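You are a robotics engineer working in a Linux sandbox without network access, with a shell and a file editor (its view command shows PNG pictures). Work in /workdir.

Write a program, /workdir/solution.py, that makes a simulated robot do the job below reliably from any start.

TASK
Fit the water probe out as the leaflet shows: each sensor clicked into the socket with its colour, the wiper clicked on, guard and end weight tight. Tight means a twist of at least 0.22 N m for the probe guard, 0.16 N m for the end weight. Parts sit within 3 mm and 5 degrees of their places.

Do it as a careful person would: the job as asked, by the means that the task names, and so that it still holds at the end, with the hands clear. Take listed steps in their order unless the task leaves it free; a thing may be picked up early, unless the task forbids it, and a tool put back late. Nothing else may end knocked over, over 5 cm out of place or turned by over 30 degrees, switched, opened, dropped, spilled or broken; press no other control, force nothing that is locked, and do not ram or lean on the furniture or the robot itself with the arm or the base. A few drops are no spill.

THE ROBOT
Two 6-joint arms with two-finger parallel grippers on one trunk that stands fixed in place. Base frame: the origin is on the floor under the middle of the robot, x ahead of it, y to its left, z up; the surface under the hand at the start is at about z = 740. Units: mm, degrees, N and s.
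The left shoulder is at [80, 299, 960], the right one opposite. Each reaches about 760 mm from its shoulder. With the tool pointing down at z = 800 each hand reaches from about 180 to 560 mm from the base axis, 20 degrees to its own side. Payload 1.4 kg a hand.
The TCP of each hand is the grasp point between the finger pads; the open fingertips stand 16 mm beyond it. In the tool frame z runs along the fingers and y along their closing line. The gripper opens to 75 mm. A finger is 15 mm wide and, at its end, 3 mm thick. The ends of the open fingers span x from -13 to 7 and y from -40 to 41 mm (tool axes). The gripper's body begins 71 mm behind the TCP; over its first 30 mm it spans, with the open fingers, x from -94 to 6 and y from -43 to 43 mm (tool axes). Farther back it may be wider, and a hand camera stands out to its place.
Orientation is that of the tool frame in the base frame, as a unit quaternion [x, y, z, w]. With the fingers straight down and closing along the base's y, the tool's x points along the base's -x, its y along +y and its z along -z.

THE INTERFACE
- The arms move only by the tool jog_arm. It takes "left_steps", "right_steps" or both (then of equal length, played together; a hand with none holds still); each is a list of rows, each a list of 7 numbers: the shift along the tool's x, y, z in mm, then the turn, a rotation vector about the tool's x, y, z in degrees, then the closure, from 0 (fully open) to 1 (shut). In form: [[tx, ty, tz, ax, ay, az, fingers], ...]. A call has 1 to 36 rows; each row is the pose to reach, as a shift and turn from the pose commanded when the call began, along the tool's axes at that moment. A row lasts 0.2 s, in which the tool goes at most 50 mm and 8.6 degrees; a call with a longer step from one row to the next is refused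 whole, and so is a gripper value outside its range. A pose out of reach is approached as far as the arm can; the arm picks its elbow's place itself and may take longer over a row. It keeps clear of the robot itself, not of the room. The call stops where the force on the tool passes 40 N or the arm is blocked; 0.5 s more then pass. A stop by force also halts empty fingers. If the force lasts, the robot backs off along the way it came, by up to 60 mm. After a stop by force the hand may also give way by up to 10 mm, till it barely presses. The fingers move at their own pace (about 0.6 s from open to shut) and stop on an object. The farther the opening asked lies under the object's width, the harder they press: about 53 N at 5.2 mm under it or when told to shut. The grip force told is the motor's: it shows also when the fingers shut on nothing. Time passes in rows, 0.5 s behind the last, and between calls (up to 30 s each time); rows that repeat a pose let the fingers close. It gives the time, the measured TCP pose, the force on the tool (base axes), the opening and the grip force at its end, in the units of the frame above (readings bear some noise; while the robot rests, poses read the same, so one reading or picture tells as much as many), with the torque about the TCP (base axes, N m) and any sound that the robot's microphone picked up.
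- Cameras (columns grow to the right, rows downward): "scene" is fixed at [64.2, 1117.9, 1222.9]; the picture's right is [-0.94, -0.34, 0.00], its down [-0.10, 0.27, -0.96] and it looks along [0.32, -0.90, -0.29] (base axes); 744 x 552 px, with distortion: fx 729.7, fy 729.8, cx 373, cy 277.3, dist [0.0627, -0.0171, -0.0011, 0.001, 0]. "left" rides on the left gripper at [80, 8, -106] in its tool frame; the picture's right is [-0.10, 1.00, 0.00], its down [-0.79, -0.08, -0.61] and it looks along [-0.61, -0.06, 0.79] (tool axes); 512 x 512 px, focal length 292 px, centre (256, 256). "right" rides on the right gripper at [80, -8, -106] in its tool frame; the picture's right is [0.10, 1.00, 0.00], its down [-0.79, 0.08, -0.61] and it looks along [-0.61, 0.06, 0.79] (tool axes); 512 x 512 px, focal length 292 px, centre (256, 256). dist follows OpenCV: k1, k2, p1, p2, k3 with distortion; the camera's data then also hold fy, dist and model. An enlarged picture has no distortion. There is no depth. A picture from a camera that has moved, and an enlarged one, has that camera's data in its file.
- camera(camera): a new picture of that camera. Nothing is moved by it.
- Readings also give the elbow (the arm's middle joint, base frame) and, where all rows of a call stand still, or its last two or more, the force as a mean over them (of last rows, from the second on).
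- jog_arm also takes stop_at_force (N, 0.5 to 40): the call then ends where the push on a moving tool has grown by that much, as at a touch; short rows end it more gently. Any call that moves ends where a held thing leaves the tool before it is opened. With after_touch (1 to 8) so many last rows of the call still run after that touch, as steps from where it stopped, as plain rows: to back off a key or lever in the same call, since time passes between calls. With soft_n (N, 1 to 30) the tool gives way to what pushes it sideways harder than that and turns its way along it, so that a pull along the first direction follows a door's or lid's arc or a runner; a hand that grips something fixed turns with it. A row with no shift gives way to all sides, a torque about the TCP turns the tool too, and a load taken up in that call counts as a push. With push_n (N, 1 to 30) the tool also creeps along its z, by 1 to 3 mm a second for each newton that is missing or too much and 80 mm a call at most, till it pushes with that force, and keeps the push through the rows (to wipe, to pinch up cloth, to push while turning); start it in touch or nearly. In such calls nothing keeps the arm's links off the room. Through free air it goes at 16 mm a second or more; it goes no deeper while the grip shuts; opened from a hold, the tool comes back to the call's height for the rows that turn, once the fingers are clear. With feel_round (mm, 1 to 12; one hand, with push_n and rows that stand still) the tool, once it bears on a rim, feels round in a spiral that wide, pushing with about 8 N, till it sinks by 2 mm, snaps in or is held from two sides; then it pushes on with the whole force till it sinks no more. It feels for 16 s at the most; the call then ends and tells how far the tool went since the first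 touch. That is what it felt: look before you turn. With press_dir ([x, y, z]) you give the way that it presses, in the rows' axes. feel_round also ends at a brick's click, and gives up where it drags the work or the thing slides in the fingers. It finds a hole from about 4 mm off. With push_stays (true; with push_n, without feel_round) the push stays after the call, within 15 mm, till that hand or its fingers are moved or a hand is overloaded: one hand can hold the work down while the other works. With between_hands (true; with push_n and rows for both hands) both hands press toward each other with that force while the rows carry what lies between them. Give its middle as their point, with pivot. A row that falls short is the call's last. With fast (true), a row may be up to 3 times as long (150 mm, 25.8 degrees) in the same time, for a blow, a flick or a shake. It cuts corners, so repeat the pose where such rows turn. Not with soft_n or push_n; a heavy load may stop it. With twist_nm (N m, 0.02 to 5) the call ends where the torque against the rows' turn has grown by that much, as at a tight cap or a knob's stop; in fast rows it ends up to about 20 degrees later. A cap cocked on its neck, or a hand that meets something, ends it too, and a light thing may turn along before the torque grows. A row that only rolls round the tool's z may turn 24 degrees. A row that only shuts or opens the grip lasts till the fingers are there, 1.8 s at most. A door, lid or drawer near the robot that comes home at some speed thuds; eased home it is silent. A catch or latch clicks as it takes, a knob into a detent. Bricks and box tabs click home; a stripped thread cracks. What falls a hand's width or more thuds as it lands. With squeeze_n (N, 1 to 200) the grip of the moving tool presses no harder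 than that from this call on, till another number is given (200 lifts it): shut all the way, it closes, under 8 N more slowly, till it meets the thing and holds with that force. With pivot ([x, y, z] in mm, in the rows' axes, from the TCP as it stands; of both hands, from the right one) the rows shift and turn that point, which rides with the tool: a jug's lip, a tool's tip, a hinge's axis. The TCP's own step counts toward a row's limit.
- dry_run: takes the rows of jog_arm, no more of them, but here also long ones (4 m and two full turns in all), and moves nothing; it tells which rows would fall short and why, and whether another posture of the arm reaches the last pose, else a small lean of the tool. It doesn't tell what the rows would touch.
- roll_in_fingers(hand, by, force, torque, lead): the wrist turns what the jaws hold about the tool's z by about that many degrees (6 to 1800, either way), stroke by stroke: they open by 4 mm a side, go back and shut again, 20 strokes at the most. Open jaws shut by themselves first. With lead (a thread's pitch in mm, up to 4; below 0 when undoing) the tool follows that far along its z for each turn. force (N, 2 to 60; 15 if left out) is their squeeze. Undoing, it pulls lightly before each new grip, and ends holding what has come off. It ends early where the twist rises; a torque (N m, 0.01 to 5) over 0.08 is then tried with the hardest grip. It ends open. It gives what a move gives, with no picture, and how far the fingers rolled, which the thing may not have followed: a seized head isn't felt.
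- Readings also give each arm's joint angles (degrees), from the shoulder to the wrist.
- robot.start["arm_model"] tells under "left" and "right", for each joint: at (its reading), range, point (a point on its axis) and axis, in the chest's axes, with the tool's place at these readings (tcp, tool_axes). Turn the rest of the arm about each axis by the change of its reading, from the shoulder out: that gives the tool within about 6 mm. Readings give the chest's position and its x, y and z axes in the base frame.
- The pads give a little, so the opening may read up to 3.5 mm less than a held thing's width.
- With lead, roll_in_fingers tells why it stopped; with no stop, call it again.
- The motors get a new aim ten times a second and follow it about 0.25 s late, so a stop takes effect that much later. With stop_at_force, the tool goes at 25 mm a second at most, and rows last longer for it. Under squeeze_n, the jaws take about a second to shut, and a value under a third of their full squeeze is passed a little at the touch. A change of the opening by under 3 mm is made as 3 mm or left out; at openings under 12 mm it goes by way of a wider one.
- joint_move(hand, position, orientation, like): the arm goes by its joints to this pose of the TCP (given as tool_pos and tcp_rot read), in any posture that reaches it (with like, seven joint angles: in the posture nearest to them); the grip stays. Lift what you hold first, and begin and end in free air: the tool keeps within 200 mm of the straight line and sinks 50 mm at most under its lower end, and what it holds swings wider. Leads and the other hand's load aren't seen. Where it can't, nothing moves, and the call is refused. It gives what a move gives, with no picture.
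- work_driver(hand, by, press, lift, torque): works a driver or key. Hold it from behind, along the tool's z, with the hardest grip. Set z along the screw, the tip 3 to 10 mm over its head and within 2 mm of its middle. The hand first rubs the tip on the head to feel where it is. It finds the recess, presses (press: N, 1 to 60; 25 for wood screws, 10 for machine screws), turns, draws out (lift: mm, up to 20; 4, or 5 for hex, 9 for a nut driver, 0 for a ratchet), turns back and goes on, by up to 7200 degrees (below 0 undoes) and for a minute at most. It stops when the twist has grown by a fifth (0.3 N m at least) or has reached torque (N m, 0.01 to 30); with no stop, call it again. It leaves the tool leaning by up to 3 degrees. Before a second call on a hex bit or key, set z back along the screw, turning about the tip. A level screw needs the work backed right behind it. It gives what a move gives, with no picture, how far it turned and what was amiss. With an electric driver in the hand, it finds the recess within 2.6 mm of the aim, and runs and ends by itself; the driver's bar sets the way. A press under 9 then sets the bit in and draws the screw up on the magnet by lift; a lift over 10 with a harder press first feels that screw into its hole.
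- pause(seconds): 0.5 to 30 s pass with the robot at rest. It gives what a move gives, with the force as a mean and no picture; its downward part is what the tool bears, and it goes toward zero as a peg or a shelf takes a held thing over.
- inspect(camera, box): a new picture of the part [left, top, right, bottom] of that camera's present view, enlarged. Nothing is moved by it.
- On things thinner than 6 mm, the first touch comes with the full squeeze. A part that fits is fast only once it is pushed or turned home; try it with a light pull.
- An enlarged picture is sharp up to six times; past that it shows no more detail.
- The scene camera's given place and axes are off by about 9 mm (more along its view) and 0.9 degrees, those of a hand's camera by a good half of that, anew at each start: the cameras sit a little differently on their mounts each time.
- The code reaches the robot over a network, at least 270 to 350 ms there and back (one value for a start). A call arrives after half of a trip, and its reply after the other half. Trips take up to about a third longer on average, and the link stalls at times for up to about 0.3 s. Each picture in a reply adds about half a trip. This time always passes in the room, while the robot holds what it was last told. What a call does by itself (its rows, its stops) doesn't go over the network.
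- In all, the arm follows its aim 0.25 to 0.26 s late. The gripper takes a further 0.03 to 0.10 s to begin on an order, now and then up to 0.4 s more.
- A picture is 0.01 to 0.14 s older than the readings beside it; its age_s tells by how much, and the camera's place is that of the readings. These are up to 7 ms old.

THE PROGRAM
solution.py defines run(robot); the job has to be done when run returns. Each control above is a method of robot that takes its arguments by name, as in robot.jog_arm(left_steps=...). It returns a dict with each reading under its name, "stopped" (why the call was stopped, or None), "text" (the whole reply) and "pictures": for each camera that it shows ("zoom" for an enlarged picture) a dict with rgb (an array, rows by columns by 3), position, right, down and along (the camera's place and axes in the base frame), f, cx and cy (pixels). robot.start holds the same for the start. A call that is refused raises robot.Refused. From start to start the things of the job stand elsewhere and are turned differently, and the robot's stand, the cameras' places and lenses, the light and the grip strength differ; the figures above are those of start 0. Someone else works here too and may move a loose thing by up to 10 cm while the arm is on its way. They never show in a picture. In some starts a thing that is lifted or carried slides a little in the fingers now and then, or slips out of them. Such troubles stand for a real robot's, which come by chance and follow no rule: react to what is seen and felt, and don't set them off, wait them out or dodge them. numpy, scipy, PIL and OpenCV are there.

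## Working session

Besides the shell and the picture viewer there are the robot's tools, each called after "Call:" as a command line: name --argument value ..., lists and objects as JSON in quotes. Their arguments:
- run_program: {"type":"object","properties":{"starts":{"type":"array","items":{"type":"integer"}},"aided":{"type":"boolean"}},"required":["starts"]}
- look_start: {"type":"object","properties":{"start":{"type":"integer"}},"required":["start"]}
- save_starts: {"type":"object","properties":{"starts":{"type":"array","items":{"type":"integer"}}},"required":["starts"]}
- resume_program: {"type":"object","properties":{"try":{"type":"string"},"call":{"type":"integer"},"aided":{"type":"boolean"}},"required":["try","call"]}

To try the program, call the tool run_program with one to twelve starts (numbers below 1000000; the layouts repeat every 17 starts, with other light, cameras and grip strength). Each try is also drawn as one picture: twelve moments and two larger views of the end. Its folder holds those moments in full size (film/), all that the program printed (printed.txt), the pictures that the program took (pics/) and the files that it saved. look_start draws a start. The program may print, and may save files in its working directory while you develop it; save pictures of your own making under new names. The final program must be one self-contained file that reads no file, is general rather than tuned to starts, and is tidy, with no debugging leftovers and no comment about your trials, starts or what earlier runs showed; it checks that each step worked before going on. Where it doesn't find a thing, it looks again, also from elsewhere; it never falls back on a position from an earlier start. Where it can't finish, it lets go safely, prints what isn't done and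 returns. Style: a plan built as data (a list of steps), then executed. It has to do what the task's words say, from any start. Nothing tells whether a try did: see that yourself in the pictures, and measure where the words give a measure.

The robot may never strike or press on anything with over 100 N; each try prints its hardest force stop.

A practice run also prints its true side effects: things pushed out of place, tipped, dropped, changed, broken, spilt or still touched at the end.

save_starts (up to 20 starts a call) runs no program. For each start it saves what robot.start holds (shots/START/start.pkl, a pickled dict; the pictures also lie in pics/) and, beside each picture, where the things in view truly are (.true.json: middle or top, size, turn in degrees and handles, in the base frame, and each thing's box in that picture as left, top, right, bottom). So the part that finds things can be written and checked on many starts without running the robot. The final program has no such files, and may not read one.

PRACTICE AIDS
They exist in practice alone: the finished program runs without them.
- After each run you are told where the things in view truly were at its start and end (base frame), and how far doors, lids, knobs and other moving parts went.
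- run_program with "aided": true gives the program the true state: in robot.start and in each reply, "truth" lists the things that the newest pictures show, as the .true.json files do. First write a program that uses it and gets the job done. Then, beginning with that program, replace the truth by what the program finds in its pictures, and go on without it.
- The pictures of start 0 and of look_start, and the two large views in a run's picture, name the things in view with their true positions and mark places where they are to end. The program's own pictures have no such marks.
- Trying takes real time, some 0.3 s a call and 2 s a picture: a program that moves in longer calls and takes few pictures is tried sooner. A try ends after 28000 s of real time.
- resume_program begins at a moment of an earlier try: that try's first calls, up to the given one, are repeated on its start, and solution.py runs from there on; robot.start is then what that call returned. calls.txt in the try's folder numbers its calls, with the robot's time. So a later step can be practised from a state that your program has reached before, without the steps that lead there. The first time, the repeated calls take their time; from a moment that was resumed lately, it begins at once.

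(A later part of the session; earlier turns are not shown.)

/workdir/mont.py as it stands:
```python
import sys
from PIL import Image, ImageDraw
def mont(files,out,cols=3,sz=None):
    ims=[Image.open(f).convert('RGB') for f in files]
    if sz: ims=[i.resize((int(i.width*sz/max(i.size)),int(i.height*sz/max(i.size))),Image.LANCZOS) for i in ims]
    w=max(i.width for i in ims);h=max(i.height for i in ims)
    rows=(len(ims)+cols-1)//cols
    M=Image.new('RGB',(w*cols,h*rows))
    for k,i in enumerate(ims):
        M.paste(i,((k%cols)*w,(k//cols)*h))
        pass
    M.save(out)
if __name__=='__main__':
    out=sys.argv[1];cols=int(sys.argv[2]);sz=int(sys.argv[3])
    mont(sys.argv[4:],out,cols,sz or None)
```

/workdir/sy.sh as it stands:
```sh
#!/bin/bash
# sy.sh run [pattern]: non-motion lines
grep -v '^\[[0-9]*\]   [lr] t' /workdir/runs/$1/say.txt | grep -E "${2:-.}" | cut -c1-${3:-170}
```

```bash
cd /workdir && cat src/i_plan.py src/j_handle.py src/c_parts.py
```

```text
# ------------------------------------------------------------------ choosing hands and grips

HANDY = 10


class Choice:
    """A hand, a grip and the tool pose that takes it, with how comfortable that is and where it is to lead."""

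    def __init__(self, ease, hand, grip, tool, goal=None):
        self.ease, self.hand, self.grip, self.tool, self.goal = ease, hand, grip, tool, goal


def backed(tools, back, lift):
    """Tool poses drawn back along the level part of the fingers, and lifted."""
    tools = np.array(tools)
    tools[..., :3, 3] += lift * UP - back * tools[..., :3, 2] * (1, 1, 0)
    return tools


def best_of(choices):
    return max((choice for choice in choices if choice.ease > 0), key=lambda choice: choice.ease, default=None)


def holding(room, hand, name, at, grip, lifts=(30, 60), in_sight=True, near=None):
    """The best way for this hand to hold the part with this grip at a pose, and to go up from there, turned little
    from the tool pose near. The arm is stiffest where the fingers point straight away from its base."""
    part, room = KINDS[name], room.but(name)
    tools = np.array([at @ spin @ grip.tool for spin in part.spins])
    tools = tools[(arm_posture(hand.side, tools, hand.offsets)[0] > 3) & (abs(tools[:, 2, 1]) < 0.6)]
    if near is not None:
        tools = tools[tools[:, :3, 1] @ near[:3, 1] > np.cos(np.radians(14))] if KINDS[name].is_round else tools
    if not len(tools):
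        return Choice(-99, hand, grip, None)
    ease = room.plus(name, Body(part.shape, at)).ease(hand, tools, grip.opening)
    for lift in lifts:
        free = ease > 0
        if free.any():
            ease[free] = np.minimum(ease[free], room.ease(hand, backed(tools[free], 0, lift), grip.opening))
    ease *= 1 - abs(tools[:, 2, 1]) - 0.3 * abs(tools[:, :3, 1] @ unit((at[:3, 3] - arm_base(hand.side)) * (1, 1, 0)))
    if in_sight:
        eyes = backed(tools, 25, 25) @ vec(80, 8 * hand.side, -106, 1)
        ease *= np.where(room.screened(apply(at, part.middle) + 4 * UP, eyes[:, :3]), 0.3, 1)
    return Choice(ease.max(), hand, grip, tools[ease.argmax()])


def seating(room, hand, name, grip):
    part = KINDS[name]
    lowest = room.things[PROBE].pose @ part.seat @ pose((0, 0, part.let_go))
    return holding(room, hand, name, lowest, grip, (part.gates[0] / 2, part.gates[0] + 20), False)


def picks(room, hands, name, at, seatings):
    """The ways to take the part from this pose that also let it be fitted. seatings caches the latter."""
    for hand in hands:
        for grip in KINDS[name].grips:
            if (hand, grip) not in seatings:
                seatings[hand, grip] = seating(room, hand, name, grip).ease
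            if seatings[hand, grip] > 0:
                choice = holding(room, hand, name, at, grip)
                low, high = sorted((choice.ease, seatings[hand, grip]))
                choice.ease = low * (0.8 + high / 120) * (1 - grip.cost / 30)
                yield choice


def free_places(room, name, at, is_bare):
    """Poses on bare table in which the part keeps clear of the other things, the handiest first,
    each with the effort of getting there."""
    part, others = KINDS[name], room.others(name)
    middle = apply(at, part.middle)
    turns = range(-180, 180, 30) if not part.is_round or at[2, 2] < 0.5 else [0]
    moves = [(norm((x, y)) / 30 + abs(turn) / 60, vec(x, y, 0), turn)
             for x in range(-300, 101, 50) for y in range(-250, 251, 50) for turn in turns]
    for effort, shift, turn in sorted(moves, key=lambda move: move[0]):
        place = shifted(turned(at, turn * UP, middle), shift)
        skin = apply(place, part.shape.skin())
        if is_bare(skin).all() and all(body.shape.distance(apply(inv(body.pose), skin)).min() > 30 for body in others):
            yield place, effort


def stagings(room, hands, name, at, is_bare, seatings):
    """Ways to carry the part to a pose on the table from which it can be taken to be fitted."""
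    carries = [holding(room, hand, name, at, grip) for hand in hands for grip in KINDS[name].carries]
    carries = sorted((carry for carry in carries if carry.ease > 0), key=lambda carry: carry.grip.cost - carry.ease)
    for place, effort in free_places(room, name, at, is_bare) if carries else ():
        onward = best_of(picks(room, hands, name, place, seatings))
        if onward is None or onward.ease < HANDY:
            continue
        for carry in carries[:12]:
            tools = [shifted(place @ inv(at) @ carry.tool, lift * UP) for lift in (0, 30, 60)]
            ease = min(room.but(name).ease(carry.hand, tools, carry.grip.opening).min(), carry.ease, 1.4 * onward.ease)
            if ease > 0:
                yield Choice(ease * (1 - (carry.grip.cost + effort) / 50), carry.hand, carry.grip, carry.tool, place)


def sweeps(room, hands, name, working):
    """The ways to screw the part home: each with the tool pose at which a stroke begins, and the stroke's angle."""
    part, room = KINDS[name], room.but(name)
    seat = (room.things[PROBE].pose @ part.seat)[:3, 3]
    for hand in hands:
        for grip in part.wrenches:
            ahead = azimuth_of(seat - arm_base(hand.side))
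            tools = np.array([upright(seat, ahead + turn) @ grip.tool for turn in range(55, -56, -5)])
            free = np.minimum(room.ease(hand, tools, 75), room.ease(hand, backed(tools, 0, part.rest), 75)) > 16
            edges = np.flatnonzero(np.diff(np.r_[0, free, 0]))
            for first, end in zip(edges[::2], edges[1::2]):
                angle = 5 * (end - 1 - first)
                ease = angle - 40 - 5 * grip.cost + 15 * (hand is working)
                yield Choice(ease, hand, grip, tools[first], angle)


# ------------------------------------------------------------------ picking up and putting down

TOUCH = 4.5


class Handler(Bench):
    """Picks parts up, carries them and lets them down."""

    def reach(self, hand, goal, within=0.8, tries=3):
        """A short move, repeated for what the joints' friction leaves undone."""
        for _ in range(tries):
            if hand.go(goal, stride=12) or norm(hand.tool[:3, 3] - goal[:3, 3]) < within:
                return

    def lower(self, hand, goal, step=5):
        """Takes the command straight down to the goal. Ends where the tool stays behind, as at a touch."""
        hand.aim = hand.tool
        while hand.aim[2, 3] > goal[2, 3] + 0.1 and hand.tool[2, 3] < hand.aim[2, 3] + TOUCH:
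            drift = (goal - hand.tool)[:3, 3] * (1, 1, 0)
            drop = min(step, hand.aim[2, 3] - goal[2, 3])
            if hand.move(shifted(hand.aim, 0.4 * drift - drop * UP), stride=4):
                return

    def look_at(self, hand, name, radius):
        """Measures a thing anew within radius (mm) of its place. Returns whether it is there."""
        thing = self.things[name]
        view = hand.view(around(thing, radius / 2))
        score, seen = self.measure(view, name, thing.pose, radius, 1.5)
        note("look", view, [Body(thing.shape, seen)], hand, name, round(score, 2), seen[:3, 3], (seen - thing.pose)[:3, 3], rotvec_of(seen @ inv(thing.pose)), true_rel(name))  # DEV
        if score > 0.55:
            thing.pose = seen
        return score > 0.55

    def look_at_load(self, hand, view=None):
        """Measures how the load sits in the fingers, which it may have slid or swung in."""
        shape, tool = KINDS[hand.load].shape, hand.tool
        pinch, best = along(tool, 9), (0, None)
        for radius, swings in ((3, [0]), (12, range(-30, 31, 10))):
            if view is None or radius > 3:
                view = hand.view(around(Body(shape, hand.load_pose), 2 * radius - 6))
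                view.blockers += self.room.others()
            for angle in swings:
                seen = Body(shape, turned(hand.load_pose, angle * tool[:3, 1], pinch))
                lever = np.eye(6)
                lever[:3, 3:] = np.radians(np.cross(np.eye(3), seen.pose[:3, 3] - pinch).T)
                seen.slack = lever @ slack((radius / 3, 0.3, radius / 3), (0.8, 3, 0.8), tool[:3, :3]) @ lever.T
                best = max(best, (settle(view, seen, radius), seen), key=lambda trial: trial[0])
            note("load", view, [best[1] or seen], hand, hand.load, round(best[0], 2), (inv(tool) @ (best[1] or seen).pose - hand.held)[:3, 3], rotvec_of(inv(tool) @ (best[1] or seen).pose @ inv(hand.held)))  # DEV
            if best[0] > 0.5:
                hand.held = inv(tool) @ best[1].pose
                return

    def stand_off(self, choice, name, back, lift):
        """A pose back from the grip, with a free way to it, from which the camera sees the part well."""
        hand, thing = choice.hand, self.things[name]

        def merit(stand):
            way = self.room.ease(hand, line_of(choice.tool, stand, 10, 90), choice.grip.opening)
            lens = hand.lens(stand)
            seen = len(lens.outline(thing, self.room.others())[0]) / len(lens.outline(thing, whole=True)[0])
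            return min(way.min(), 0) + min(way[-1], 15) / 15 + min(seen, 0.7) - (stand - choice.tool)[2, 3] / 300

        return max((backed(choice.tool, share * back, lift + more) for more in (0, 15, 40) for share in (1, 0.5, 0)),
                   key=merit)

    def pick(self, name, choice):
        hand, grip, part = choice.hand, choice.grip, KINDS[name]
        hand.closure = 1 - grip.opening / 75
        for radius, back, lift in ((25, 45, 60), (6, 25, 15)):
            self.travel(hand, self.stand_off(choice, name, back, lift))
            if not self.look_at(hand, name, radius):
                self.miss(name)
                raise Trouble(f"the {name} is not where it was")
            choice = holding(self.room, hand, name, self.things[name].pose, grip, near=choice.tool)
            if choice.ease <= 0:
                raise Trouble(f"the {name} cannot be reached")
        stand = hand.tool
        self.reach(hand, choice.tool)
        hand.set_gap(0, squeeze_n=part.squeeze)
        say("gripped", hand.gap, (inv(choice.tool) @ hand.tool)[:3, 3])  # DEV
        if hand.gap < 1.5:
            hand.set_gap(grip.opening, squeeze_n=200)
            hand.go(stand)
            raise Trouble(f"the fingers missed the {name}")
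        miss = (inv(hand.tool) @ choice.tool)[:3, 3] * (1, 0, 1)
        hand.origin = self.miss(name)
        hand.held = shifted(inv(choice.tool) @ hand.origin, miss)
        hand.load, hand.grip, hand.width = name, grip, hand.gap
        line = hand.tool
        for lift in (12, 42):
            hand.go(shifted(line, lift * UP), stride=10)
        self.look_at_load(hand)

    def let_go(self, hand, at, opening=None):
        """Opens the fingers, leaving the load at this pose, and takes them away."""
        self.things[hand.load], hand.load = Body(KINDS[hand.load].shape, at), None
        hand.set_gap(opening or hand.grip.opening, squeeze_n=200)
        self.withdraw(hand)

    def withdraw(self, hand):
        """Takes the open fingers away from what they are next to."""
        gap, tool = hand.gap, hand.tool
        aways = [backed(tool, back, lift) for back, lift in ((25, 20), (10, 30), (0, 30), (45, 5))]
        hand.go(max(aways, key=lambda away: self.room.ease(hand, line_of(tool, away, 10, 90), gap).round().sum()),
                stride=12)

    def put_down(self, hand, place):
        """Lets the load down on the table, in this pose."""
        goal = place @ inv(hand.held)
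        self.travel(hand, shifted(goal, 40 * UP))
        self.look_at_load(hand)
        middle = KINDS[hand.load].middle
        level = levelled(hand.load_pose, middle)
        place = shifted(level, apply(place, middle) - apply(level, middle))
        goal = place @ inv(hand.held)
        self.reach(hand, shifted(goal, 10 * UP))
        self.lower(hand, shifted(goal, -8 * UP), step=3)
        hand.move(hand.tool)
        self.let_go(hand, place)

    def take(self, name):
        """Picks the part up so that it can be fitted, after setting it down more handily if need be."""
        for hand in self.hands:
            if hand.load == name:
                return hand
        seatings = {}
        for staged in range(3):
            at = self.things[name].pose
            choice = best_of(picks(self.room, self.hands, name, at, seatings))
            if choice is None or choice.ease < HANDY and not staged and self.is_on_table(name):
                ways = stagings(self.room, self.hands, name, at, self.bare_table(), seatings)
                choice = best_of(itertools.islice(ways, 40)) or choice
            if choice is None:
                break
            say("choice", name, choice.hand.name, KINDS[name].carries.index(choice.grip), round(choice.ease), choice.goal is not None)  # DEV
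            self.pick(name, choice)
            if choice.goal is None:
                return choice.hand
            self.put_down(choice.hand, choice.goal)
        raise Trouble(f"neither hand can take the {name}")

# ------------------------------------------------------------------ the kit
# Every part has its origin at the foot of its axis, with z up as it is fitted.

TABLE = 740.0
CUES = {"red": unit((2, -1, -1)), "blue": unit((-1, -0.15, 1.15)), "yellow": unit((1, 0.7, -1.7)),
        "green": unit((-1.2, 1.6, -0.4)), "orange": unit((1, 0, -1))}
DARK = unit((-1, -1, -1))
COLOURS = ("blue", "red", "green", "yellow")
PROBE_HEIGHT = 110.0
SOCKETS = {colour: 16.6 * heading(45 + 90 * k)[:2] for k, colour in enumerate(COLOURS)}


def probe_shape(turned_parts=True):
    """The probe in its clamp; the origin is the middle of the face with the sockets."""
    shape = Shape()
    shape.flank(24.5, -23, -12, DARK).circle(24.55, -0.15, DARK, facing=-1).solid(Tube(24.5, -25, -0.3))
    shape.circle(24.5, -25.05, CUES["blue"], (1, -1), facing=1)
    shape.flank(29, -63, -27, CUES["blue"]).circle(29, -64.4, CUES["blue"], (-1, 1), facing=1)
    shape.flank(37.1, -100, -66).circle(37.1, -100.7, facing=1)
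    shape.solid(Tube(29, -64.4, -25)).solid(Tube(37.1, -100.7, -64.4))
    if turned_parts:
        for colour, at in SOCKETS.items():
            shape.circle(7.77, 0, CUES[colour], (-1, 0), at).circle(4.8, 0, CUES[colour], (1, 0), at)
        shape.rectangle((-69.3, 69.3), (-49.7, 49.7), -100.7)
        shape.solid(box((-69.3, 69.3), (-49.7, 49.7), (-110, -100.7))).solid(box((-25, 12), (-58, -30), (-95, -64)))
    return shape


def holder_shape():
    return Shape().block((-115, 115), (-28, 28), (0, 25.7), NO_CUE)


def leaflet_shape():
    """A card that leans back along its y: the lower part of its outline, and its grey panel."""
    shape, up = Shape(4), unit((0, 140, 262))
    for (left, right), (low, high), cue in (((-210, 210), (0, 110), NO_CUE), ((105, 196), (31, 96), DARK)):
        a, b, c, d = (vec(x, -95, 3) + rise * up for x, rise in ((left, high), (left, low), (right, low), (right, high)))
        shape.line(a, b, cue, EX).line(b, c, cue, up).line(c, d, cue, -EX)
    shape.line(d, a, DARK, -up)
    return shape.solid(Hull([(x, y, z) for x in (-209, 209) for y, z in ((-95, 0), (96, 0), (46, 264))]))


def plug_shape():
    """The brass plug at the foot of a sensor or of the wiper shaft."""
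    shape = Shape(1.0).flank(3.83, 2, 11.5, CUES["yellow"]).circle(3.72, 0.8, CUES["yellow"], (-1, 1), facing=1)
    return shape.circle(6, 12, inner=(-1, 1), facing=1).solid(Tube(3.7, 0.8, 12))


def sensor_shape(colour):
    shape, cue = plug_shape(), CUES[colour]
    shape.flank(6, 13, 34).flank(5.92, 35, 69, cue).circle(5.92, 34.3, cue, (-1, 1), facing=1)
    if colour in ("green", "yellow"):
        shape.circle(5.92, 69.7, cue, (0, -1), facing=1).flank(6, 70, 75).solid(Tube(5.9, 69, 78))
    else:
        shape.circle(5.92, 69.4, cue, (-1, -1), facing=-1).solid(Tube(4.2, 69, 78))
    return shape.solid(Tube(5.9, 12, 69))


def shaft_shape():
    shape = plug_shape().flank(6, 13, 92).circle(6, 94, facing=-1).flank(3, 95, 100)
    return shape.solid(Tube(5.95, 12, 94)).solid(Tube(3, 94, 102))


def brush_shape():
    """A hub with an arm along x, under which the bristles hang."""
    shape = Shape(0.7).flank(7, 15.5, 26).circle(7, 14.92, inner=(-1, 1), facing=1).circle(7, 24, DARK, (0, 1), facing=1)
    shape.circle(6.11, 27.95, facing=-1).solid(Tube(6.98, 14.92, 27)).solid(Tube(6.09, 27, 27.95))
    shape.cushion((6, 20.47), (-3.43, 3.43), (16.92, 25.9), joined=[(0, 0)])
    return shape.cushion((10.63, 20.14), (-2.7, 2.7), (0.13, 16.92), joined=[(2, 1)])


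def ring_shape():
    shape, cue = Shape(), CUES["orange"]
    shape.flank(30, 1, 10, cue).circle(30, 0, cue, (-1, 1), facing=1).circle(30, 11, cue, (-1, -1), facing=-1)
    shape.circle(25.3, 1, cue, (1, 1), facing=-1).circle(25.3, 9.9, cue, (1, -1), facing=1)
    return shape.solid(Tube(30, 0, 11, bore=26.5))


def guard_shape():
    """Two bands joined by bars; the top one is the longer and has the narrower bore."""
    shape = Shape().solid(Tube(28.87, 0, 100, bore=25)).solid(Tube(28.87, 100, 132, bore=22))
    for low, high in ((0, 26), (100, 132)):
        shape.flank(28.87, low + 1, high - 1).circle(28.87, low, inner=(-1, 1)).circle(28.87, high, inner=(-1, -1))
    return shape.circle(25, 0).circle(22, 132)


def weight_shape():
    shape = Shape().flank(27.85, 9, 17).circle(27.85, 8.25, inner=(-1, 1)).circle(27.85, 18.3, facing=-1)
    shape.circle(25.9, 20.9).flank(20.45, 1.5, 7).circle(19.1, 0, inner=(-1, 1))
    shape.blank = [radius * heading(azimuth) + 21 * UP for radius in (4, 9, 14) for azimuth in range(0, 360, 30)]
    return shape.solid(Tube(27.82, 8.25, 18.3)).solid(Tube(25.87, 18.3, 20.9)).solid(Tube(19.07, 0, 8.25))


@functools.cache
def finger_shape(gap):
    """The gripper in the tool frame."""
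    shape = Shape(0.6)
    for side in (-1, 1):
        def at(*points):
            return [(x, side * (gap / 2 + y), z) for x, y, z in points]
        shape.line(*at((5.8, 3.22, 13), (5.8, 6.31, -4)), DARK, -side * EY)
        shape.line(*at((6, 6.79, -10), (5.8, 17.79, -36)), DARK, -side * EY)
        shape.line(*at((-7.8, -0.3, 12), (-46, 2.05, -30)), DARK, side * EY)
        shape.line(*at((4.9, 0.6, 15.75), (6.5, 2, 14.06)), DARK, -UP)
        tip = [(x, y, 16) for x in (6, -7) for y in (0, 2.8)]
        knee = [(x, y, -9) for x in (6, -27) for y in (0.5, 6.8)]
        root = [(x, y, -62) for x in (6, -75) for y in (2, 28)]
        shape.solid(Hull(at(*tip, *knee))).solid(Hull(at(*knee, *root)))
    return shape.solid(box((-94, 6), (-45, 45), (-101, -62)))
```

```bash
cd /workdir && cat src/h_look.py devhooks.py expb.py exp0.py
```

```text
# ------------------------------------------------------------------ finding the things

def lookout(hand, turn, out=210, pitch=25):
    """A pose from which the hand's camera overlooks the table, turned outward by so many degrees."""
    return pitched(arm_base(hand.side) + out * heading(turn * hand.side) + 115 * UP, turn * hand.side, pitch)


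def around(body, margin=0):
    skin = apply(body.pose, body.shape.skin())
    return np.vstack([skin + margin * way for way in (*np.eye(3), *-np.eye(3))])


def levelled(at, middle):
    """The pose turned about its middle till its axis is upright or level, whichever is nearer."""
    axis = np.sign(at[2, 2]) * UP if abs(at[2, 2]) > 0.7 else unit(at[:3, 2] * (1, 1, 0))
    return turned(at, swing(at[:3, 2], axis), apply(at, middle))


class Bench:
    """The two hands and what they know of the bench."""

    def __init__(self, robot):
        self.link, self.room = Link(robot), Room({"trunk": Body(trunk_shape(), pose())})
        self.hands, self.things, self.fitted = self.link.hands, self.room.things, []

    def miss(self, name):
        """Takes the thing off the list of what stands where. Returns its last pose."""
        return self.things.pop(name).pose

    def is_on_table(self, name):
        thing = self.things[name]
        return apply(thing.pose, thing.shape.skin())[:, 2].min() < TABLE + 3 and (
            name not in (*SENSORS, SHAFT) or thing.pose[2, 2] < 0.5)

    def travel(self, hand, goal, **options):
        """Takes the tool to the goal by a free way, after parking the other hand."""
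        for other in self.hands:
            if other is not hand and norm(other.tool[:3, 3] - lookout(other, 50)[:3, 3]) > 20:
                self.drive(other, lookout(other, 50))
        self.drive(hand, goal, **options)

    def drive(self, hand, goal, **options):
        load = None if hand.load is None else apply(hand.held, KINDS[hand.load].shape.skin())
        for _ in range(3):
            route = self.room.route(hand, goal, max(hand.gap, 75 * (1 - hand.closure)), load)
            if route is None:
                raise Trouble(f"the {hand.name} hand finds no free way")
            if not hand.go(*route, **options):
                return
        raise Trouble(f"the {hand.name} arm is held up")

    def overviews(self):
        """Pictures of the table from one lookout after another."""
        left, right = self.hands
        for hand, *place in ((left, -35), (left, 0), (right, -35), (right, 0), (right, -25, 370, 33),
                             (left, -25, 370, 33), (left, 35), (left, 10, 370, 33), (right, 10, 370, 33),
                             (right, 30), (right, -55, 330, 33), (left, -55, 330, 33)):
            self.travel(hand, lookout(hand, *place))
            yield hand, hand.wide_view()

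    def sight_probe(self, hand, radius, depths=(0,)):
        """Looks at the probe, which also shows how the hand truly points."""
        probe = self.things[PROBE]
        seen = Body(probe.shape, probe.pose, slack(radius, radius / 6))
        view = hand.view(around(Body(KINDS[PROBE].shape, probe.pose), radius / 2))
        view.blockers += self.room.others(PROBE)
        score = settle(view, seen, radius, depths=depths)
        dump("probe", view, [seen]); say("probe", round(score, 2), seen.pose[:3, 3])  # DEV
        if score > 0.6:
            probe.pose = self.link.reconcile(hand, seen.pose)
            say("offsets", hand.offsets, probe.pose[:3, 3], azimuth_of(probe.pose[:3, 0]))  # DEV
        return score > 0.6

    def find_probe(self):
        kind, shape = KINDS[PROBE], probe_shape()
        for hand, wide in self.overviews():
            found = scan(wide, kind.shape, kind.rests, (450, 100), 600, kind.grain, kind.cue)
            for score, at in itertools.islice(found, 3):
                if score < 0.25:
                    break
                body = Body(kind.shape, at, slack(25, 4))
                view = hand.view(around(body, 25))
                settle(view, body, 25, depths=(-45, -30, -15, 0, 15, 30, 45))
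                trials = [Body(shape, body.pose @ upright((0, 0, 0), turn), slack(4, 5)) for turn in range(0, 360, 8)]
                body = max(trials, key=lambda trial: view.agreement(trial, within=1.2)[0])
                score = settle(view, body, 4)
                dump("find", view, [body]); say("find probe", round(score, 2), body.pose[:3, 3])  # DEV
                if score > 0.7:
                    self.things[PROBE] = Body(shape, self.link.reconcile(hand, body.pose))
                    return
        raise Trouble("the probe is not to be seen")

    def get_bearings(self):
        """Finds the probe, and by it and by the fingers how each hand and its camera truly sit."""
        for hand in self.hands:
            for turn in (0, 25, -25, 50):
                self.drive(hand, lookout(hand, turn))
                if hand.measure_mount() > 0.6:
                    break
        self.find_probe()
        for hand in self.hands:
            for turn, pitch, back in ((0, 25, 200), (-35, 55, 30), (0, 40, 40), (35, 55, 30)):
                top = self.things[PROBE].pose[:3, 3]
                azimuth = azimuth_of(top - arm_base(hand.side)) + turn
                poses = [pitched(top + 90 * UP - (back + more) * heading(azimuth), azimuth, pitch - more / 8)
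                         for more in range(0, 200, 20)]
                easy = self.room.ease(hand, poses, 75) > 22
                if easy.any():
                    self.travel(hand, poses[easy.argmax()])
                    self.sight_probe(hand, 12 if len(hand.sightings) > 1 else 40, (-20, 0, 20))

    def candidates(self, wide, name, fallen):
        """Places in this picture at which the thing may be. What belongs in the holder is looked for on the table
        only if it is the one that may have fallen."""
        kind, others = KINDS[name], self.room.others(HOLDER)
        middle, holder = self.things[PROBE].pose[:3, 3], self.things.get(HOLDER)

        def is_clear(at, bodies):
            skins = [(body.shape, apply(inv(body.pose) @ at, kind.shape.skin())) for body in bodies]
            return all(shape.distance(skin).min() > -6 and norm(skin.mean(0) - shape.skin().mean(0)) > 20
                       for shape, skin in skins)

        def best(rests, middle, radius, is_possible):
            found = scan(wide, kind.shape, rests, middle, radius, kind.grain, kind.cue)
            likely = itertools.takewhile(lambda trial: trial[0] > 0.22, found)
            return itertools.islice((at for _, at in likely if is_possible(at)), 2)

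        if holder and kind.stowed:
            yield from best(kind.stowed, holder.pose[:3, 3], 110, lambda at: is_clear(at, others)
                            and (abs(inv(holder.pose) @ at)[:2, 3] < (105, 9)).all())
        if name == fallen or not kind.stowed:
            yield from best(kind.rests, middle, 480, lambda at: is_clear(at, self.room.others())
                            and wide.is_blank(Body(kind.shape, at)))

    def measure(self, view, name, at, radius, tilt):
        """Finds a thing within radius (mm) of this pose; one that lies may point either way.
        Returns the agreement, which counts less where little of it shows, and the pose."""
        kind, ways, trials = KINDS[name], [at], []
        view.blockers += self.room.others(name)
        if abs(at[2, 2]) < 0.5:
            ways = [turned(at, (end + turn) * UP, apply(at, kind.middle))
                    for end in (0, 180) for turn in ((-10, -5, 0, 5, 10) if radius > 9 else [0])]
        for way in ways:
            body = Body(kind.shape, way, slack((radius / 2, radius / 2, radius / 3), (tilt, tilt, 8)))
            settle(view, body, radius, depths=(-radius / 2, 0, radius / 2))
            share, count = view.agreement(body)
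            trials.append((share * min(1, 2 * count / max(len(view.outline(body, whole=True)[0]), 1)), body.pose))
        return max(trials, key=lambda trial: trial[0])

    def confirm(self, hand, name, at):
        """Looks closely at a place where a thing may be. Returns the agreement and the pose."""
        kind = KINDS[name]
        view = hand.view(around(Body(kind.shape, at), 2 * kind.grain))
        score, seen = self.measure(view, name, at, 2.5 * kind.grain, 1)
        rise = (apply(seen, kind.middle) - apply(at, kind.middle))[2]
        note("confirm", view, [Body(kind.shape, seen)], hand, name, round(score, 2), apply(seen, kind.middle).round(), round(rise), true_rel(name), at=at)  # DEV
        if score < 0.5 or abs(rise) > 12 or not view.is_blank(Body(kind.shape, seen)):
            return 0, at
        ray = view.outline(Body(kind.shape, seen))[0].mean(0) - view.eye
        return score, levelled(shifted(seen, -rise * ray / ray[2]), kind.middle)

    def search(self, names, fallen=None):
        """Looks over the table till these things are found beyond doubt, or there is nowhere left to look from."""
        best = dict.fromkeys(names, (0.55, None))
        for name in names:
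            self.things.pop(name, None)
        for hand, wide in self.overviews():
            for name in (name for name in names if name not in self.things):
                wide.blockers[1:] = self.room.others()
                for at in self.candidates(wide, name, fallen):
                    best[name] = max(best[name], self.confirm(hand, name, at), key=lambda trial: trial[0])
                    if best[name][0] > 0.72:
                        self.things[name] = Body(KINDS[name].shape, best[name][1])
                        break
            if all(name in self.things for name in names):
                return
        self.things.update({name: Body(KINDS[name].shape, at) for name, (_, at) in best.items() if at is not None})

    def bare_table(self):
        """Charts where the table is bare, but for the known things. Returns a test for points over it."""
        spots = np.insert(10.0 * np.indices((90, 160)).reshape(2, -1).T - (0, 800), 2, TABLE, axis=1)
        by_thing = np.any([body.shape.distance(apply(inv(body.pose), spots + 15 * UP)) < 30
                           for body in self.room.others("trunk")], axis=0)
        votes = np.where(by_thing, 99.0, -0.5)
        for _, wide in itertools.islice(self.overviews(), 10):
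            pixels = wide.project(spots)
            shown = wide.contains(pixels, 8) & (wide.depth(spots) > 50) & ~wide.hidden(spots, self.room.others())
            votes += shown * np.where(wide.like_table(pixels), 1, -1)
        bare = cv2.erode((votes > 0).reshape(90, 160).astype(np.uint8), np.ones((7, 7)), borderValue=0)
        return lambda points: sample(bare, (points[None, :, 1::-1] + (800, 0)) / 10)[0] > 0

# ---- development hooks (not part of the final program)
import pickle, os, sys, time as _time, traceback
np.set_printoptions(precision=2,suppress=True,linewidth=220)
_say=open('say.txt','a',buffering=1); LOG=[]; CALLS=[]; _N=[0]; _LAST={}
def say(*a): print(f'[{_N[0]}]',*a,file=_say)
_call0=Link.call
def _call(self,control,**arguments):
    try: r=_call0(self,control,**arguments)
    except Exception as e:
        say('REFUSED',control,e); raise
    _N[0]+=1
    CALLS.append(dict(n=_N[0],control=control,args=arguments,reply={k:v for k,v in r.items() if k not in('pictures','arm_model')},aims=[x.as_read(x.aim) for x in self.hands]))
    if 'truth' in r: _LAST['truth']={t['name']:t for t in r['truth']}
    if control in('jog_arm','pause','joint_move','roll_in_fingers'):
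        h=[x for x in self.hands if x.name+'_steps' in arguments or arguments.get('hand')==x.name]
        extra=[l for l in r['text'].split('\n') if not l.startswith(('left_','right_','chest','t:','left joints','right joints'))]
        for x in h[:2] or self.hands[:1]:
            rows=arguments.get(x.name+'_steps'); e=''
            if rows:
                g=x.truly(x.as_read(x.aim)@pose(rows[-1][:3],rotation(rows[-1][3:6]))); e=f"n{len(rows)} err {x.tool[:3,3]-g[:3,3]} {rotvec_of(x.tool@inv(g))}"
            say(f"  {x.name[0]} t{r['t']} {x.tool[:3,3]} {e} F{r[x.name+'_wrist_force']} T{r[x.name+'_wrist_torque']} gap {x.gap}/{r[x.name+'_finger_force']}",{k:(np.round(v,2).tolist()) for k,v in arguments.items() if not k.endswith('_steps') and k!='hand'} or '',' | '.join(extra))
    return r
Link.call=_call
def dump(tag,view,bodies=(),g=0.7):
    im=(255*(view.rgb/255.)**g).astype(np.uint8)
    cols=[(255,0,255),(0,255,255),(255,255,0),(255,128,0),(0,255,0),(255,255,255),(255,0,0)]
    for k,b in enumerate(bodies):
        for p in view.outline(b,bodies)[1]: cv2.circle(im,(int(p[0]*8+.5),int(p[1]*8+.5)),5,cols[k%7],-1,cv2.LINE_AA,3)
    cv2.putText(im,f'{_N[0]} {tag}',(4,16),0,0.5,(255,255,0),1)
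    os.makedirs('dbg',exist_ok=True); cv2.imwrite(f'dbg/{_N[0]:04d}_{tag}.jpg',im[...,::-1],[1,88])
def keep(tag,view,**kw):
    LOG.append(dict(tag=tag,n=_N[0],rgb=view.rgb,pose=view.pose.copy(),f=view.f,centre=view.centre,**kw))
def save_log(): pickle.dump(LOG,open('log.pkl','wb')); pickle.dump(CALLS,open('calls.pkl','wb'))
class _P(pickle.Pickler):
    def persistent_id(self,o):
        if o is _LAST.get('robot'): return 'robot'
        if (isinstance(o,type) or type(o).__name__=='function') and globals().get(o.__name__) is o: return 'g:'+o.__name__
class _U(pickle.Unpickler):
    def persistent_load(self,p): return _LAST['robot'] if p=='robot' else globals()[p[2:]]
def checkpoint(robot,obj,tag=''):
    _LAST['robot']=robot; os.makedirs('ck',exist_ok=True)
    _P(open(f'ck/{_N[0]}.pkl','wb')).dump(obj); say('CHECKPOINT',_N[0],tag)
def restore(robot,run,n):
    _LAST['robot']=robot; _N[0]=n
    return _U(open(f'/workdir/runs/{run}/ck/{n}.pkl','rb')).load()

TN={'bumper ring':'bumper ring','green sensor':'green oxygen sensor','blue sensor':'blue acidity sensor','yellow sensor':'yellow turbidity sensor','red sensor':'red conductivity sensor','wiper shaft':'wiper shaft','wiper brush':'wiper brush','probe guard':'probe guard','end weight':'end weight','sensor holder':'sensor holder','leaflet':'probe leaflet'}
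def from_truth(T):
    out={}
    for n,tn in TN.items():
        if tn not in T: continue
        t=T[tn]; c=vec(*t['centre'])
        if n==GUARD and t['tilt']>45: at=pointing(c-66*heading(t['yaw']),heading(t['yaw']))
        else: at=upright((c[0],c[1],t['foot_top_z'][0]),t['yaw'])
        out[n]=Body(KINDS[n].shape,at)
    return out

def note(tag,view,bodies,hand,name,*a,**kw):
    say(tag,name,*a); dump(tag+'_'+str(name).split()[-1 if name not in SENSORS else 0],view,bodies)
    ok,j=cv2.imencode('.jpg',view.rgb[...,::-1],[1,95])
    LOG.append(dict(tag=tag,n=_N[0],jpg=j,pose=view.pose.copy(),f=view.f,centre=view.centre,name=name,hand=hand.name,tool=hand.tool,gap=hand.gap,poses=[b.pose.copy() for b in bodies],T=_LAST.get('truth'),score=a[0],**kw))
def rel(h,P):
    r=inv(P)@h.tool@h.held; return np.r_[r[:3,3],np.degrees(r[:2,2])].round(1)
def true_rel(n):
    t=_LAST.get('truth',{}).get(TN[n]); return t and ('T',*map(int,t['centre'][:2]),int(t['foot_top_z'][0]),int(t['yaw']),t['tilt'])

def begin(robot,run,n,cls):
    B=restore(robot,run,n); B.__class__=cls
    for k,b in B.things.items():
        if k in KINDS and k!=PROBE: b.shape=KINDS[k].shape
    for h in B.hands:
        if h.load: h.grip=min(KINDS[h.load].carries,key=lambda g:norm(g.tool-h.grip.tool))
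    return B
RUN={0:'013_start17',3:'013_start20',**{k:f'013_start{k}' for k in (1,2,4,5,6,7,8)},**{k:f'014_start{k}' for k in range(9,17)}}
def layout_truth(robot):
    T0={t['name']:t for t in robot.start['truth']}
    for k,r in RUN.items():
        T=pickle.load(open(f'/workdir/runs/{r}/log.pkl','rb'))[-1]['T']
        if all(norm(vec(*T[n]['centre'])-T0[n]['centre'])<4 for n in T0 if n in T): say('layout',k); return T
```

```bash
cd /workdir && ./sy.sh 042_start18 'STEP|choice|lowered|TROUBLE|gauge|stroke|twist|gripped|probe' 170 | sed -n '/STEP probe guard/,$p' | head -40
```

```text
[316] STEP probe guard 74 498.2
[316] choice probe guard right 14 19 False
[319] look probe guard 0.92 [ 366.75 -309.14  769.4 ] [ 3.57 -5.96  0.4 ] [-0.36 -0.23  0.65] ('T', 328, -255, 740, 126, 90)
[321] look probe guard 0.94 [ 366.99 -310.06  769.52] [ 0.24 -0.92  0.12] [-0.16 -0.12 -0.07] ('T', 328, -255, 740, 126, 90)
[325] gripped 57.4 [ 1.14 -0.39 -0.36]
[328] load probe guard 0.88 [-0.15  1.14 -1.01] [-0.06  0.04  0.61]
[330] probe probe guard 0.0 [0. 0. 0.] [0. 0. 0.]
[330] TROUBLE the probe is not to be made out ('T', 508, -91, 962, -155, 1)
[330] CHECKPOINT 330 probe guard
[330] STEP probe guard 79 532.0
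[332] probe probe guard 0.0 [0. 0. 0.] [0. 0. 0.]
[332] TROUBLE the probe is not to be made out ('T', 511, -89, 965, -155, 1)
[332] CHECKPOINT 332 probe guard
[332] STEP probe guard 79 533.7
[334] probe probe guard 0.0 [0. 0. 0.] [0. 0. 0.]
[334] TROUBLE the probe is not to be made out ('T', 511, -89, 965, -155, 1)
[334] CHECKPOINT 334 probe guard
[334] STEP probe guard 80 535.4
[336] probe probe guard 0.0 [0. 0. 0.] [0. 0. 0.]
[336] TROUBLE the probe is not to be made out ('T', 510, -89, 964, -155, 1)
[336] CHECKPOINT 336 probe guard
[336] STEP probe guard 80 537.0
[338] probe probe guard 0.0 [0. 0. 0.] [0. 0. 0.]
[338] TROUBLE the probe is not to be made out ('T', 510, -88, 966, -154, 1)
[340] load probe guard 0.89 [ 0.04 -0.   -0.04] [ 0.    0.02 -0.01]
```

```bash
cd /workdir && ls runs/042_start18/dbg | tail -12; sed -n '/^\[328\]/,/^\[334\]/p' runs/042_start18/say.txt | cut -c1-260; python3 mont.py tmp/m.png 2 600 runs/042_start18/dbg/0330_probe_guard.jpg runs/042_start18/dbg/0338_probe_guard.jpg
```

```text
0304_probe_brush.jpg
0316_gauge_brush.jpg
0316_probe_None.jpg
0319_look_guard.jpg
0321_look_guard.jpg
0328_load_guard.jpg
0330_probe_guard.jpg
0332_probe_guard.jpg
0334_probe_guard.jpg
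0336_probe_guard.jpg
0338_probe_guard.jpg
0340_load_guard.jpg
[328] load probe guard 0.88 [-0.15  1.14 -1.01] [-0.06  0.04  0.61]
[329]   r t532.0 [ 505.76  -93.31 1078.79] n22 err [-2.08 -1.01 -2.89] [-0.6   0.68 -0.04] F[-3.6, -1.8, -0.4] T[-0.11, 0.09, -0.02] gap 57.4/60.3  stops so far: 1, the hardest at 40 N
[330] probe probe guard 0.0 [0. 0. 0.] [0. 0. 0.]
[330] TROUBLE the probe is not to be made out ('T', 508, -91, 962, -155, 1)
[330] CHECKPOINT 330 probe guard
[330] STEP probe guard 79 532.0
[331]   r t533.7 [ 508.23  -91.38 1081.67] n1 err [ 0.39  0.92 -0.01] [-0.01 -0.1   0.03] F[-2.3, -1.2, -5.3] T[-0.02, -0.06, 0.02] gap 57.4/60.0  stops so far: 1, the hardest at 40 N
[332] probe probe guard 0.0 [0. 0. 0.] [0. 0. 0.]
[332] TROUBLE the probe is not to be made out ('T', 511, -89, 965, -155, 1)
[332] CHECKPOINT 332 probe guard
[332] STEP probe guard 79 533.7
[333]   r t535.4 [ 508.65  -92.76 1082.06] n1 err [ 0.81 -0.46  0.38] [ 0.02 -0.27 -0.11] F[1.8, 1.6, 0.2] T[-0.01, -0.01, 0.02] gap 57.4/59.7  stops so far: 1, the hardest at 40 N
[334] probe probe guard 0.0 [0. 0. 0.] [0. 0. 0.]
```

View /workdir/tmp/m.png

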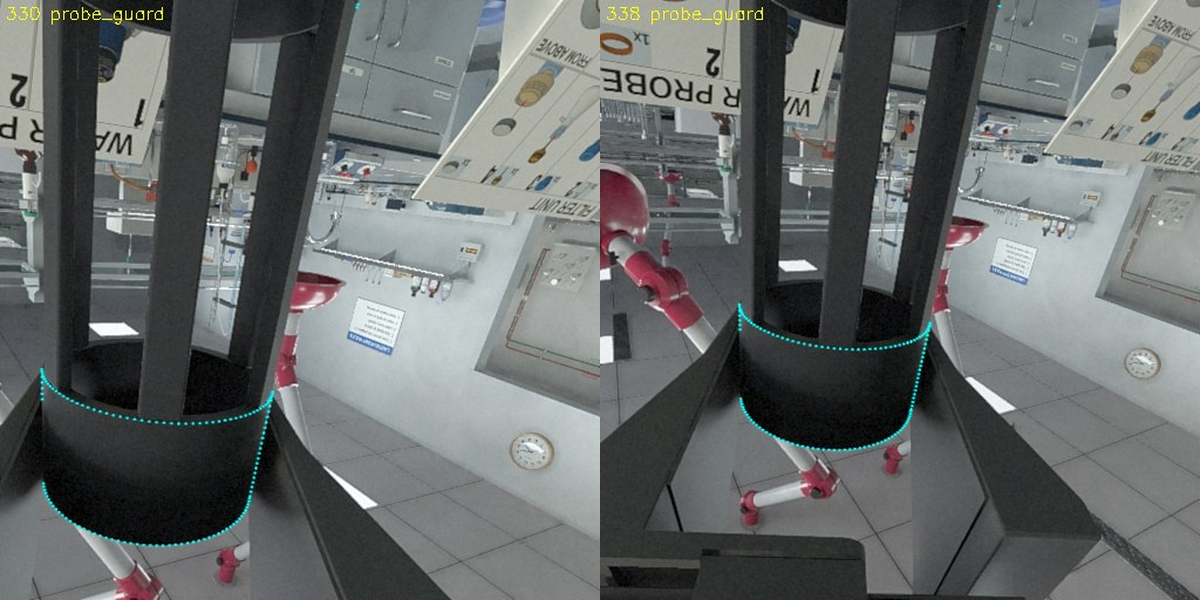

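```bash
cd /workdir && for s in 18 19 20 21; do echo "== $s"; grep -n -m2 -B3 'stopped\|stops so far' runs/042_start$s/say.txt | cut -c1-230 | head -5; done; ./sy.sh 042_start19 'STEP|choice|lowered|press|TROUBLE|gauge|gripped|rel' 150 | sed -n '/STEP wiper shaft/,$p' | head -64
```

```text
== 18
64-[65] look bumper ring 0.87 [406.11 -75.22 741.17] [ 0.54 -0.85  0.3 ] [-0.04 -0.15 -0.  ] ('T', 406, -75, 740, -94, 0)
65-[66]   r t124.8 [383.35 -57.71 761.47] n2 err [-0.88 -0.82  0.11] [0.19 0.25 0.07] F[-3.2, -1.3, 2.9] T[0.0, -0.04, -0.02] gap 22.4/0.0  
66-[67]   r t125.9 [384.48 -56.52 761.74] n1 err [0.25 0.37 0.38] [ 0.06 -0.07 -0.  ] F[-1.8, -1.6, 0.7] T[0.01, 0.0, 0.05] gap 22.4/0.0  
67:[68]   r t127.7 [384.99 -56.42 762.41] n2 err [0.77 0.47 1.05] [ 0.05 -0.35 -0.03] F[1.0, 0.5, -0.8] T[0.01, 0.0, 0.0] gap 2.9/55.9 {'squeeze_n': 25} stops so far: 1, the hardest at 40 N | stopped in row 1 (right hand): the for
68-[68] gripped 2.9 [-1.38 -0.05 -0.11]
== 19
== 20
== 21
696-[433] load probe guard 0.7 [ 0.04  0.04 -0.01] [ 0.06  0.08 -0.14]
697-[433] rel [ 0.6 -2.9 18.6  0.3 -0.1] ('T', 564, 60, 854, -137, 0)
698-[434]   r t593.1 [555.28  59.93 870.13] n2 err [ 1.14  0.45 -0.37] [-0.06 -0.26  0.06] F[-18.6, -15.2, 9.9] T[-0.07, 0.21, 0.06] gap 56.1/58.5  
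699:[435]   r t594.5 [555.76  59.09 870.31] n2 err [ 0.98 -0.69  5.18] [ 0.39 -0.58 -0.43] F[-9.6, -8.1, 4.4] T[0.06, -0.15, 0.0] gap 56.1/58.0  stops so far: 1, the hardest at 44 N | stopped in row 2 (right hand): the force on th
--
[266] STEP wiper shaft 60 410.0
[266] choice wiper shaft left 0 22 False
[272] gripped 10.4 [-1.21 -0.03  0.15]
[277] rel [ 3.3  1.3 97.4 -0.2 -0.1] ('T', 559, 13, 935, -131, 1)
[279] rel [ 1.4 -0.9 82.  -0.1 -0. ] ('T', 561, 11, 920, -131, 1)
[281] rel [-0.8 -0.1 81.3  0.1  0.3] ('T', 560, 9, 919, -131, 1)
[285] lowered 78 66.4 [ 3.7 -2.1  1.1] ('T', 560, 9, 904, -131, 1)
[291] rel [-0.9  0.2 17.5 -0.1 -0.1] ('T', 559, 9, 856, -132, 1)
[293] rel [-0.5 -0.1 15.2  0.4  0.1] ('T', 560, 10, 853, -132, 0)
[297] lowered 12 0.9 [-5.4  2.8 -0.4] ('T', 560, 10, 839, -132, 0)
[299] press 4 [ 1.01 -0.01 -0.89] [ 3.3 -2.1  5.4] False
[300] press 8 [ 1.31 -0.61 -2.3 ] [-2.8  1.7  8. ] False
[301] press 12 [ 2.3  -0.6  -3.82] [-4.7  2.3 10.3] False
[302] press 16 [ 1.7  -0.4  -5.22] [-0.8  1.8 16.7] False
[303] press 20 [ 1.   -0.2  -7.74] [-4.8  3.5 20.1] False
[304] press 24 [ -0.91   0.6  -14.36] [-5.3  3.5 23.4] False
[308] gauge wiper shaft 0.99 [-0.08  0.08  1.6 ] [-0.02  0.16 -0.04] ('T', 560, 10, 839, -137, 0)
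[308] TROUBLE the wiper shaft has not clicked in ('T', 560, 10, 839, -137, 0)
[308] STEP wiper shaft 64 471.9
[308] choice wiper shaft left 0 21 False
[316] gripped 10.4 [-1.2   0.05 -0.2 ]
[321] rel [-0.9 -0.4 93.8  0.4  0.9] ('T', 559, 9, 932, -176, 0)
[323] rel [ 0.9  0.6 83.7  0.1  0. ] ('T', 559, 11, 922, -176, 1)
[325] rel [ 0.2 -0.4 81.6  0.3  0.1] ('T', 560, 10, 920, -176, 1)
[329] lowered 78 64.7 [ 5.1 -2.4  0.9] ('T', 560, 10, 902, -176, 2)
[335] rel [-0.6 -0.7 17.7  0.6  0. ] ('T', 560, 10, 856, -176, 1)
[337] rel [ 0.8  0.1 16.2  0.2 -0.1] ('T', 560, 11, 854, -176, 2)
[341] lowered 12 0.6 [ 2.6 -0.8  2.5] ('T', 561, 9, 839, -176, 1)
[343] press 4 [-0.1 -0.1 -1.3] [ 1.  -1.4  2.8] False
[344] press 8 [ 1.   -0.4  -2.91] [-4.2  2.4  5.7] False
[345] press 12 [ 1.19 -0.7  -4.22] [-3.7  2.2 10.1] False
[346] press 16 [ 0.4   0.1  -6.02] [-3.1  2.3 16.2] False
[347] press 20 [-0.3  -0.1  -8.33] [-7.3  4.  19.9] False
[348] press 24 [ -1.71   1.1  -14.57] [-6.7  3.8 21.1] False
[352] gauge wiper shaft 0.91 [-0.04  0.21  0.01] [-0.04  0.17 -0.05] ('T', 560, 10, 839, -173, 0)
[352] TROUBLE the wiper shaft has not clicked in ('T', 560, 10, 839, -173, 0)
[352] STEP wiper shaft 68 535.2
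[352] choice wiper shaft left 0 21 False
[358] gripped 10.4 [0.81 0.14 0.45]
[363] rel [-1.8  1.2 99.7  0.1 -0. ] ('T', 559, 8, 937, 158, 1)
[365] rel [ 0.7 -0.7 77.2  0.1 -0. ] ('T', 560, 11, 915, 159, 1)
[367] rel [ 0.4 -1.3 83.6  0.3  0.3] ('T', 561, 11, 922, 159, 1)
[369] rel [ 0.5 -0.3 80.8  0.3  0.4] ('T', 560, 11, 919, 159, 1)
[372] lowered 78 65.7 [ 4.4 -2.6  0.5] ('T', 560, 10, 904, 159, 1)
[378] rel [-0.6  0.1 18.1  0.3  0.3] ('T', 559, 10, 856, 159, 1)
[382] lowered 12 -0.4 [ 0.9 -0.7  1.6] ('T', 560, 9, 839, 160, 0)
[383] press 4 [-0.19  0.4  -0.9 ] [ 2.5 -1.5  6.2] False
[384] press 8 [ 0.1  -0.   -2.41] [-2.8  2.5  6.6] False
[385] press 12 [ 1.8  -0.8  -3.71] [-1.1 -0.3 10.8] False
[386] press 16 [ 1.9  -1.   -5.42] [-1.7  0.8 14.9] False
[387] press 20 [ 1.59 -0.29 -7.74] [-5.7  4.3 17.1] False
[388] press 24 [  0.2    0.5  -11.75] [-4.   3.1 23.2] False
[392] gauge wiper shaft 0.87 [-0.01  0.13  1.49] [-0.03  0.19 -0.06] ('T', 560, 10, 839, 160, 0)
[392] TROUBLE the wiper shaft has not clicked in ('T', 560, 10, 839, 160, 0)
[392] STEP wiper shaft 71 593.9
[392] choice wiper shaft left 0 21 False
[400] gripped 10.4 [1.72 0.68 1.47]
[405] rel [-1.1 -0.  99.6  0.2 -0.1] ('T', 560, 9, 937, 120, 0)
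[407] rel [ 2.6  0.5 80.7 -0.6 -0.4] ('T', 560, 12, 918, 120, 1)
[409] rel [ 1.2 -0.5 81.5 -0.1  0.2] ('T', 560, 11, 919, 120, 0)
[411] rel [-0.5 -1.6 86.3  0.5  0.7] ('T', 561, 10, 924, 120, 0)
[413] rel [ 0.2  0.3 79.1  0.2  0. ] ('T', 560, 10, 917, 120, 1)
[415] rel [-0.2  0.5 82.6  0.1 -0.2] ('T', 560, 10, 920, 120, 1)
[419] lowered 78 64.4 [ 4.2 -3.   1.6] ('T', 559, 10, 902, 120, 2)
```

```bash
cd /workdir && ./sy.sh 042_start20 'STEP|choice|lowered|press|TROUBLE|gauge|gripped|rel|look|load' 170 | sed -n '/STEP wiper brush/,$p' | head -50
```

```text
[263] STEP wiper brush 60 400.4
[263] choice wiper brush right 11 22 False
[265] look wiper brush 0.9 [456.8   73.33 766.84] [ 6.81 -6.68  0.84] [-0.13  0.68  0.41] ('T', 460, 74, 766, -112, 1)
[267] look wiper brush 0.98 [455.7   73.31 766.  ] [-1.1  -0.02 -0.84] [-0.44 -0.2  -1.59] ('T', 460, 74, 766, -112, 1)
[271] gripped 12.9 [1.09 0.92 0.65]
[274] load wiper brush 0.66 [-0.9   0.5  -0.46] [ 0.18 -0.18  0.15]
[276] load wiper brush 0.88 [-0.14 -0.08  0.04] [-0.57 -0.27  0.47]
[276] rel [ 2.7 -0.3 32.7  0.2  0.3] ('T', 510, -48, 949, -92, 1)
[278] load wiper brush 0.81 [ 0.7   0.19 -0.02] [-0.78  1.81  0.39]
[278] rel [-0.9 -1.5 11.3 -1.9  1. ] ('T', 509, -44, 928, -91, 1)
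[280] load wiper brush 0.87 [-0.85  0.08  0.24] [-0.03 -1.8  -0.32]
[280] rel [-2.2 -0.2 12.   1.3 -0.5] ('T', 510, -44, 928, -91, 2)
[282] load wiper brush 0.88 [0.05 0.09 0.01] [-0.25  0.09 -0.17]
[282] rel [ 0.  -1.  12.   0.4  0.1] ('T', 509, -46, 928, -92, 1)
[284] load wiper brush 0.88 [ 0.03  0.11 -0.02] [-0.18  0.03 -0.16]
[284] rel [ 1.2  0.6 11.3 -0.1 -0.1] ('T', 511, -47, 928, -92, 1)
[286] load wiper brush 0.89 [-0.03  0.11  0.04] [-0.34  0.01 -0.01]
[286] rel [ 0.5 -0.5 12.9 -0.   0.1] ('T', 510, -46, 929, -92, 1)
[289] lowered 7.8 6.6 [ 3.6 -5.3  8.4] ('T', 511, -46, 923, -92, 2)
[290] load wiper brush 0.9 [ 0.2   0.06 -0.08] [-0.3   0.41 -0.37]
[290] rel [-0.4  0.   7.2  0.8  0. ] ('T', 511, -46, 923, -92, 2)
[292] load wiper brush 0.9 [-0.19  0.03  0.11] [-0.04 -0.37 -0.17]
[292] rel [-0.1 -0.1 11.3  0.2  0.1] ('T', 510, -46, 928, -92, 1)
[295] lowered 7.8 5.5 [ 2.3 -1.9  7.2] ('T', 511, -46, 924, -92, 2)
[296] load wiper brush 0.97 [ 0.22  0.1  -0.05] [-0.36  0.5  -0.09]
[296] rel [-0.4 -0.   7.3  0.7  0.2] ('T', 511, -46, 924, -92, 2)
[298] load wiper brush 0.92 [-0.16  0.05  0.06] [ 0.13 -0.33 -0.32]
[298] rel [-0.8 -0.3 12.   0.3 -0.1] ('T', 510, -45, 928, -93, 1)
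[300] lowered 7.8 7.1 [ 3.3 -1.9  6.3] ('T', 512, -44, 925, -92, 2)
[301] load wiper brush 0.81 [ 0.05  0.06 -0.03] [-0.24  0.12 -0.22]
[301] rel [-2.3  0.9  8.4  0.8 -0.7] ('T', 512, -44, 925, -92, 2)
[303] load wiper brush 0.74 [-0.08  0.06  0.03] [-0.24 -0.15  0.15]
[303] rel [-0.9 -0.  12.6  0.4  0. ] ('T', 511, -45, 929, -92, 1)
[305] load wiper brush 0.84 [ 1.15 -0.08 -0.17] [ 0.3   2.59 -0.64]
[305] rel [ 2.4  0.  10.8 -2.9 -0.8] ('T', 511, -47, 928, -94, 1)
[307] load wiper brush 0.86 [-1.12  0.05  0.2 ] [-0.34 -2.48  0.46]
[307] rel [ 0.1 -0.9 12.   1.8  0.7] ('T', 510, -46, 928, -94, 2)
[309] load wiper brush 0.77 [-0.06  0.11 -0.09] [-0.26 -0.26 -0.09]
[309] rel [ 3.1  1.4 12.4  0.8 -0.2] ('T', 512, -49, 929, -95, 2)
[311] load wiper brush 0.79 [0.11 0.02 0.08] [ 0.02  0.3  -0.34]
[311] rel [ 1.2 -0.7 11.3 -0.1 -0.2] ('T', 510, -47, 928, -95, 1)
[313] lowered 7.8 6.0 [ 7.3 -1.1  5.4] ('T', 510, -46, 923, -94, 1)
[314] load wiper brush 0.85 [-0.13 -0.06  0.07] [ 0.17 -0.2  -0.07]
[314] rel [-0.1 -0.7  7.   0.9 -0.2] ('T', 510, -46, 923, -94, 1)
[315] TROUBLE the wiper brush does not go in ('T', 510, -46, 926, -94, 1)
[315] STEP wiper brush 67 461.5
[317] load wiper brush 0.79 [ 0.76  0.01 -0.18] [ 0.1   1.62 -0.02]
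[317] rel [ 0.8 -1.6 31.4 -2.3 -0.1] ('T', 510, -46, 949, -92, 1)
[319] load wiper brush 0.82 [-0.74  0.07  0.18] [-0.31 -1.55  0.09]
[319] rel [-0.5  0.3 13.8  1.3  0.1] ('T', 511, -46, 930, -94, 2)
```

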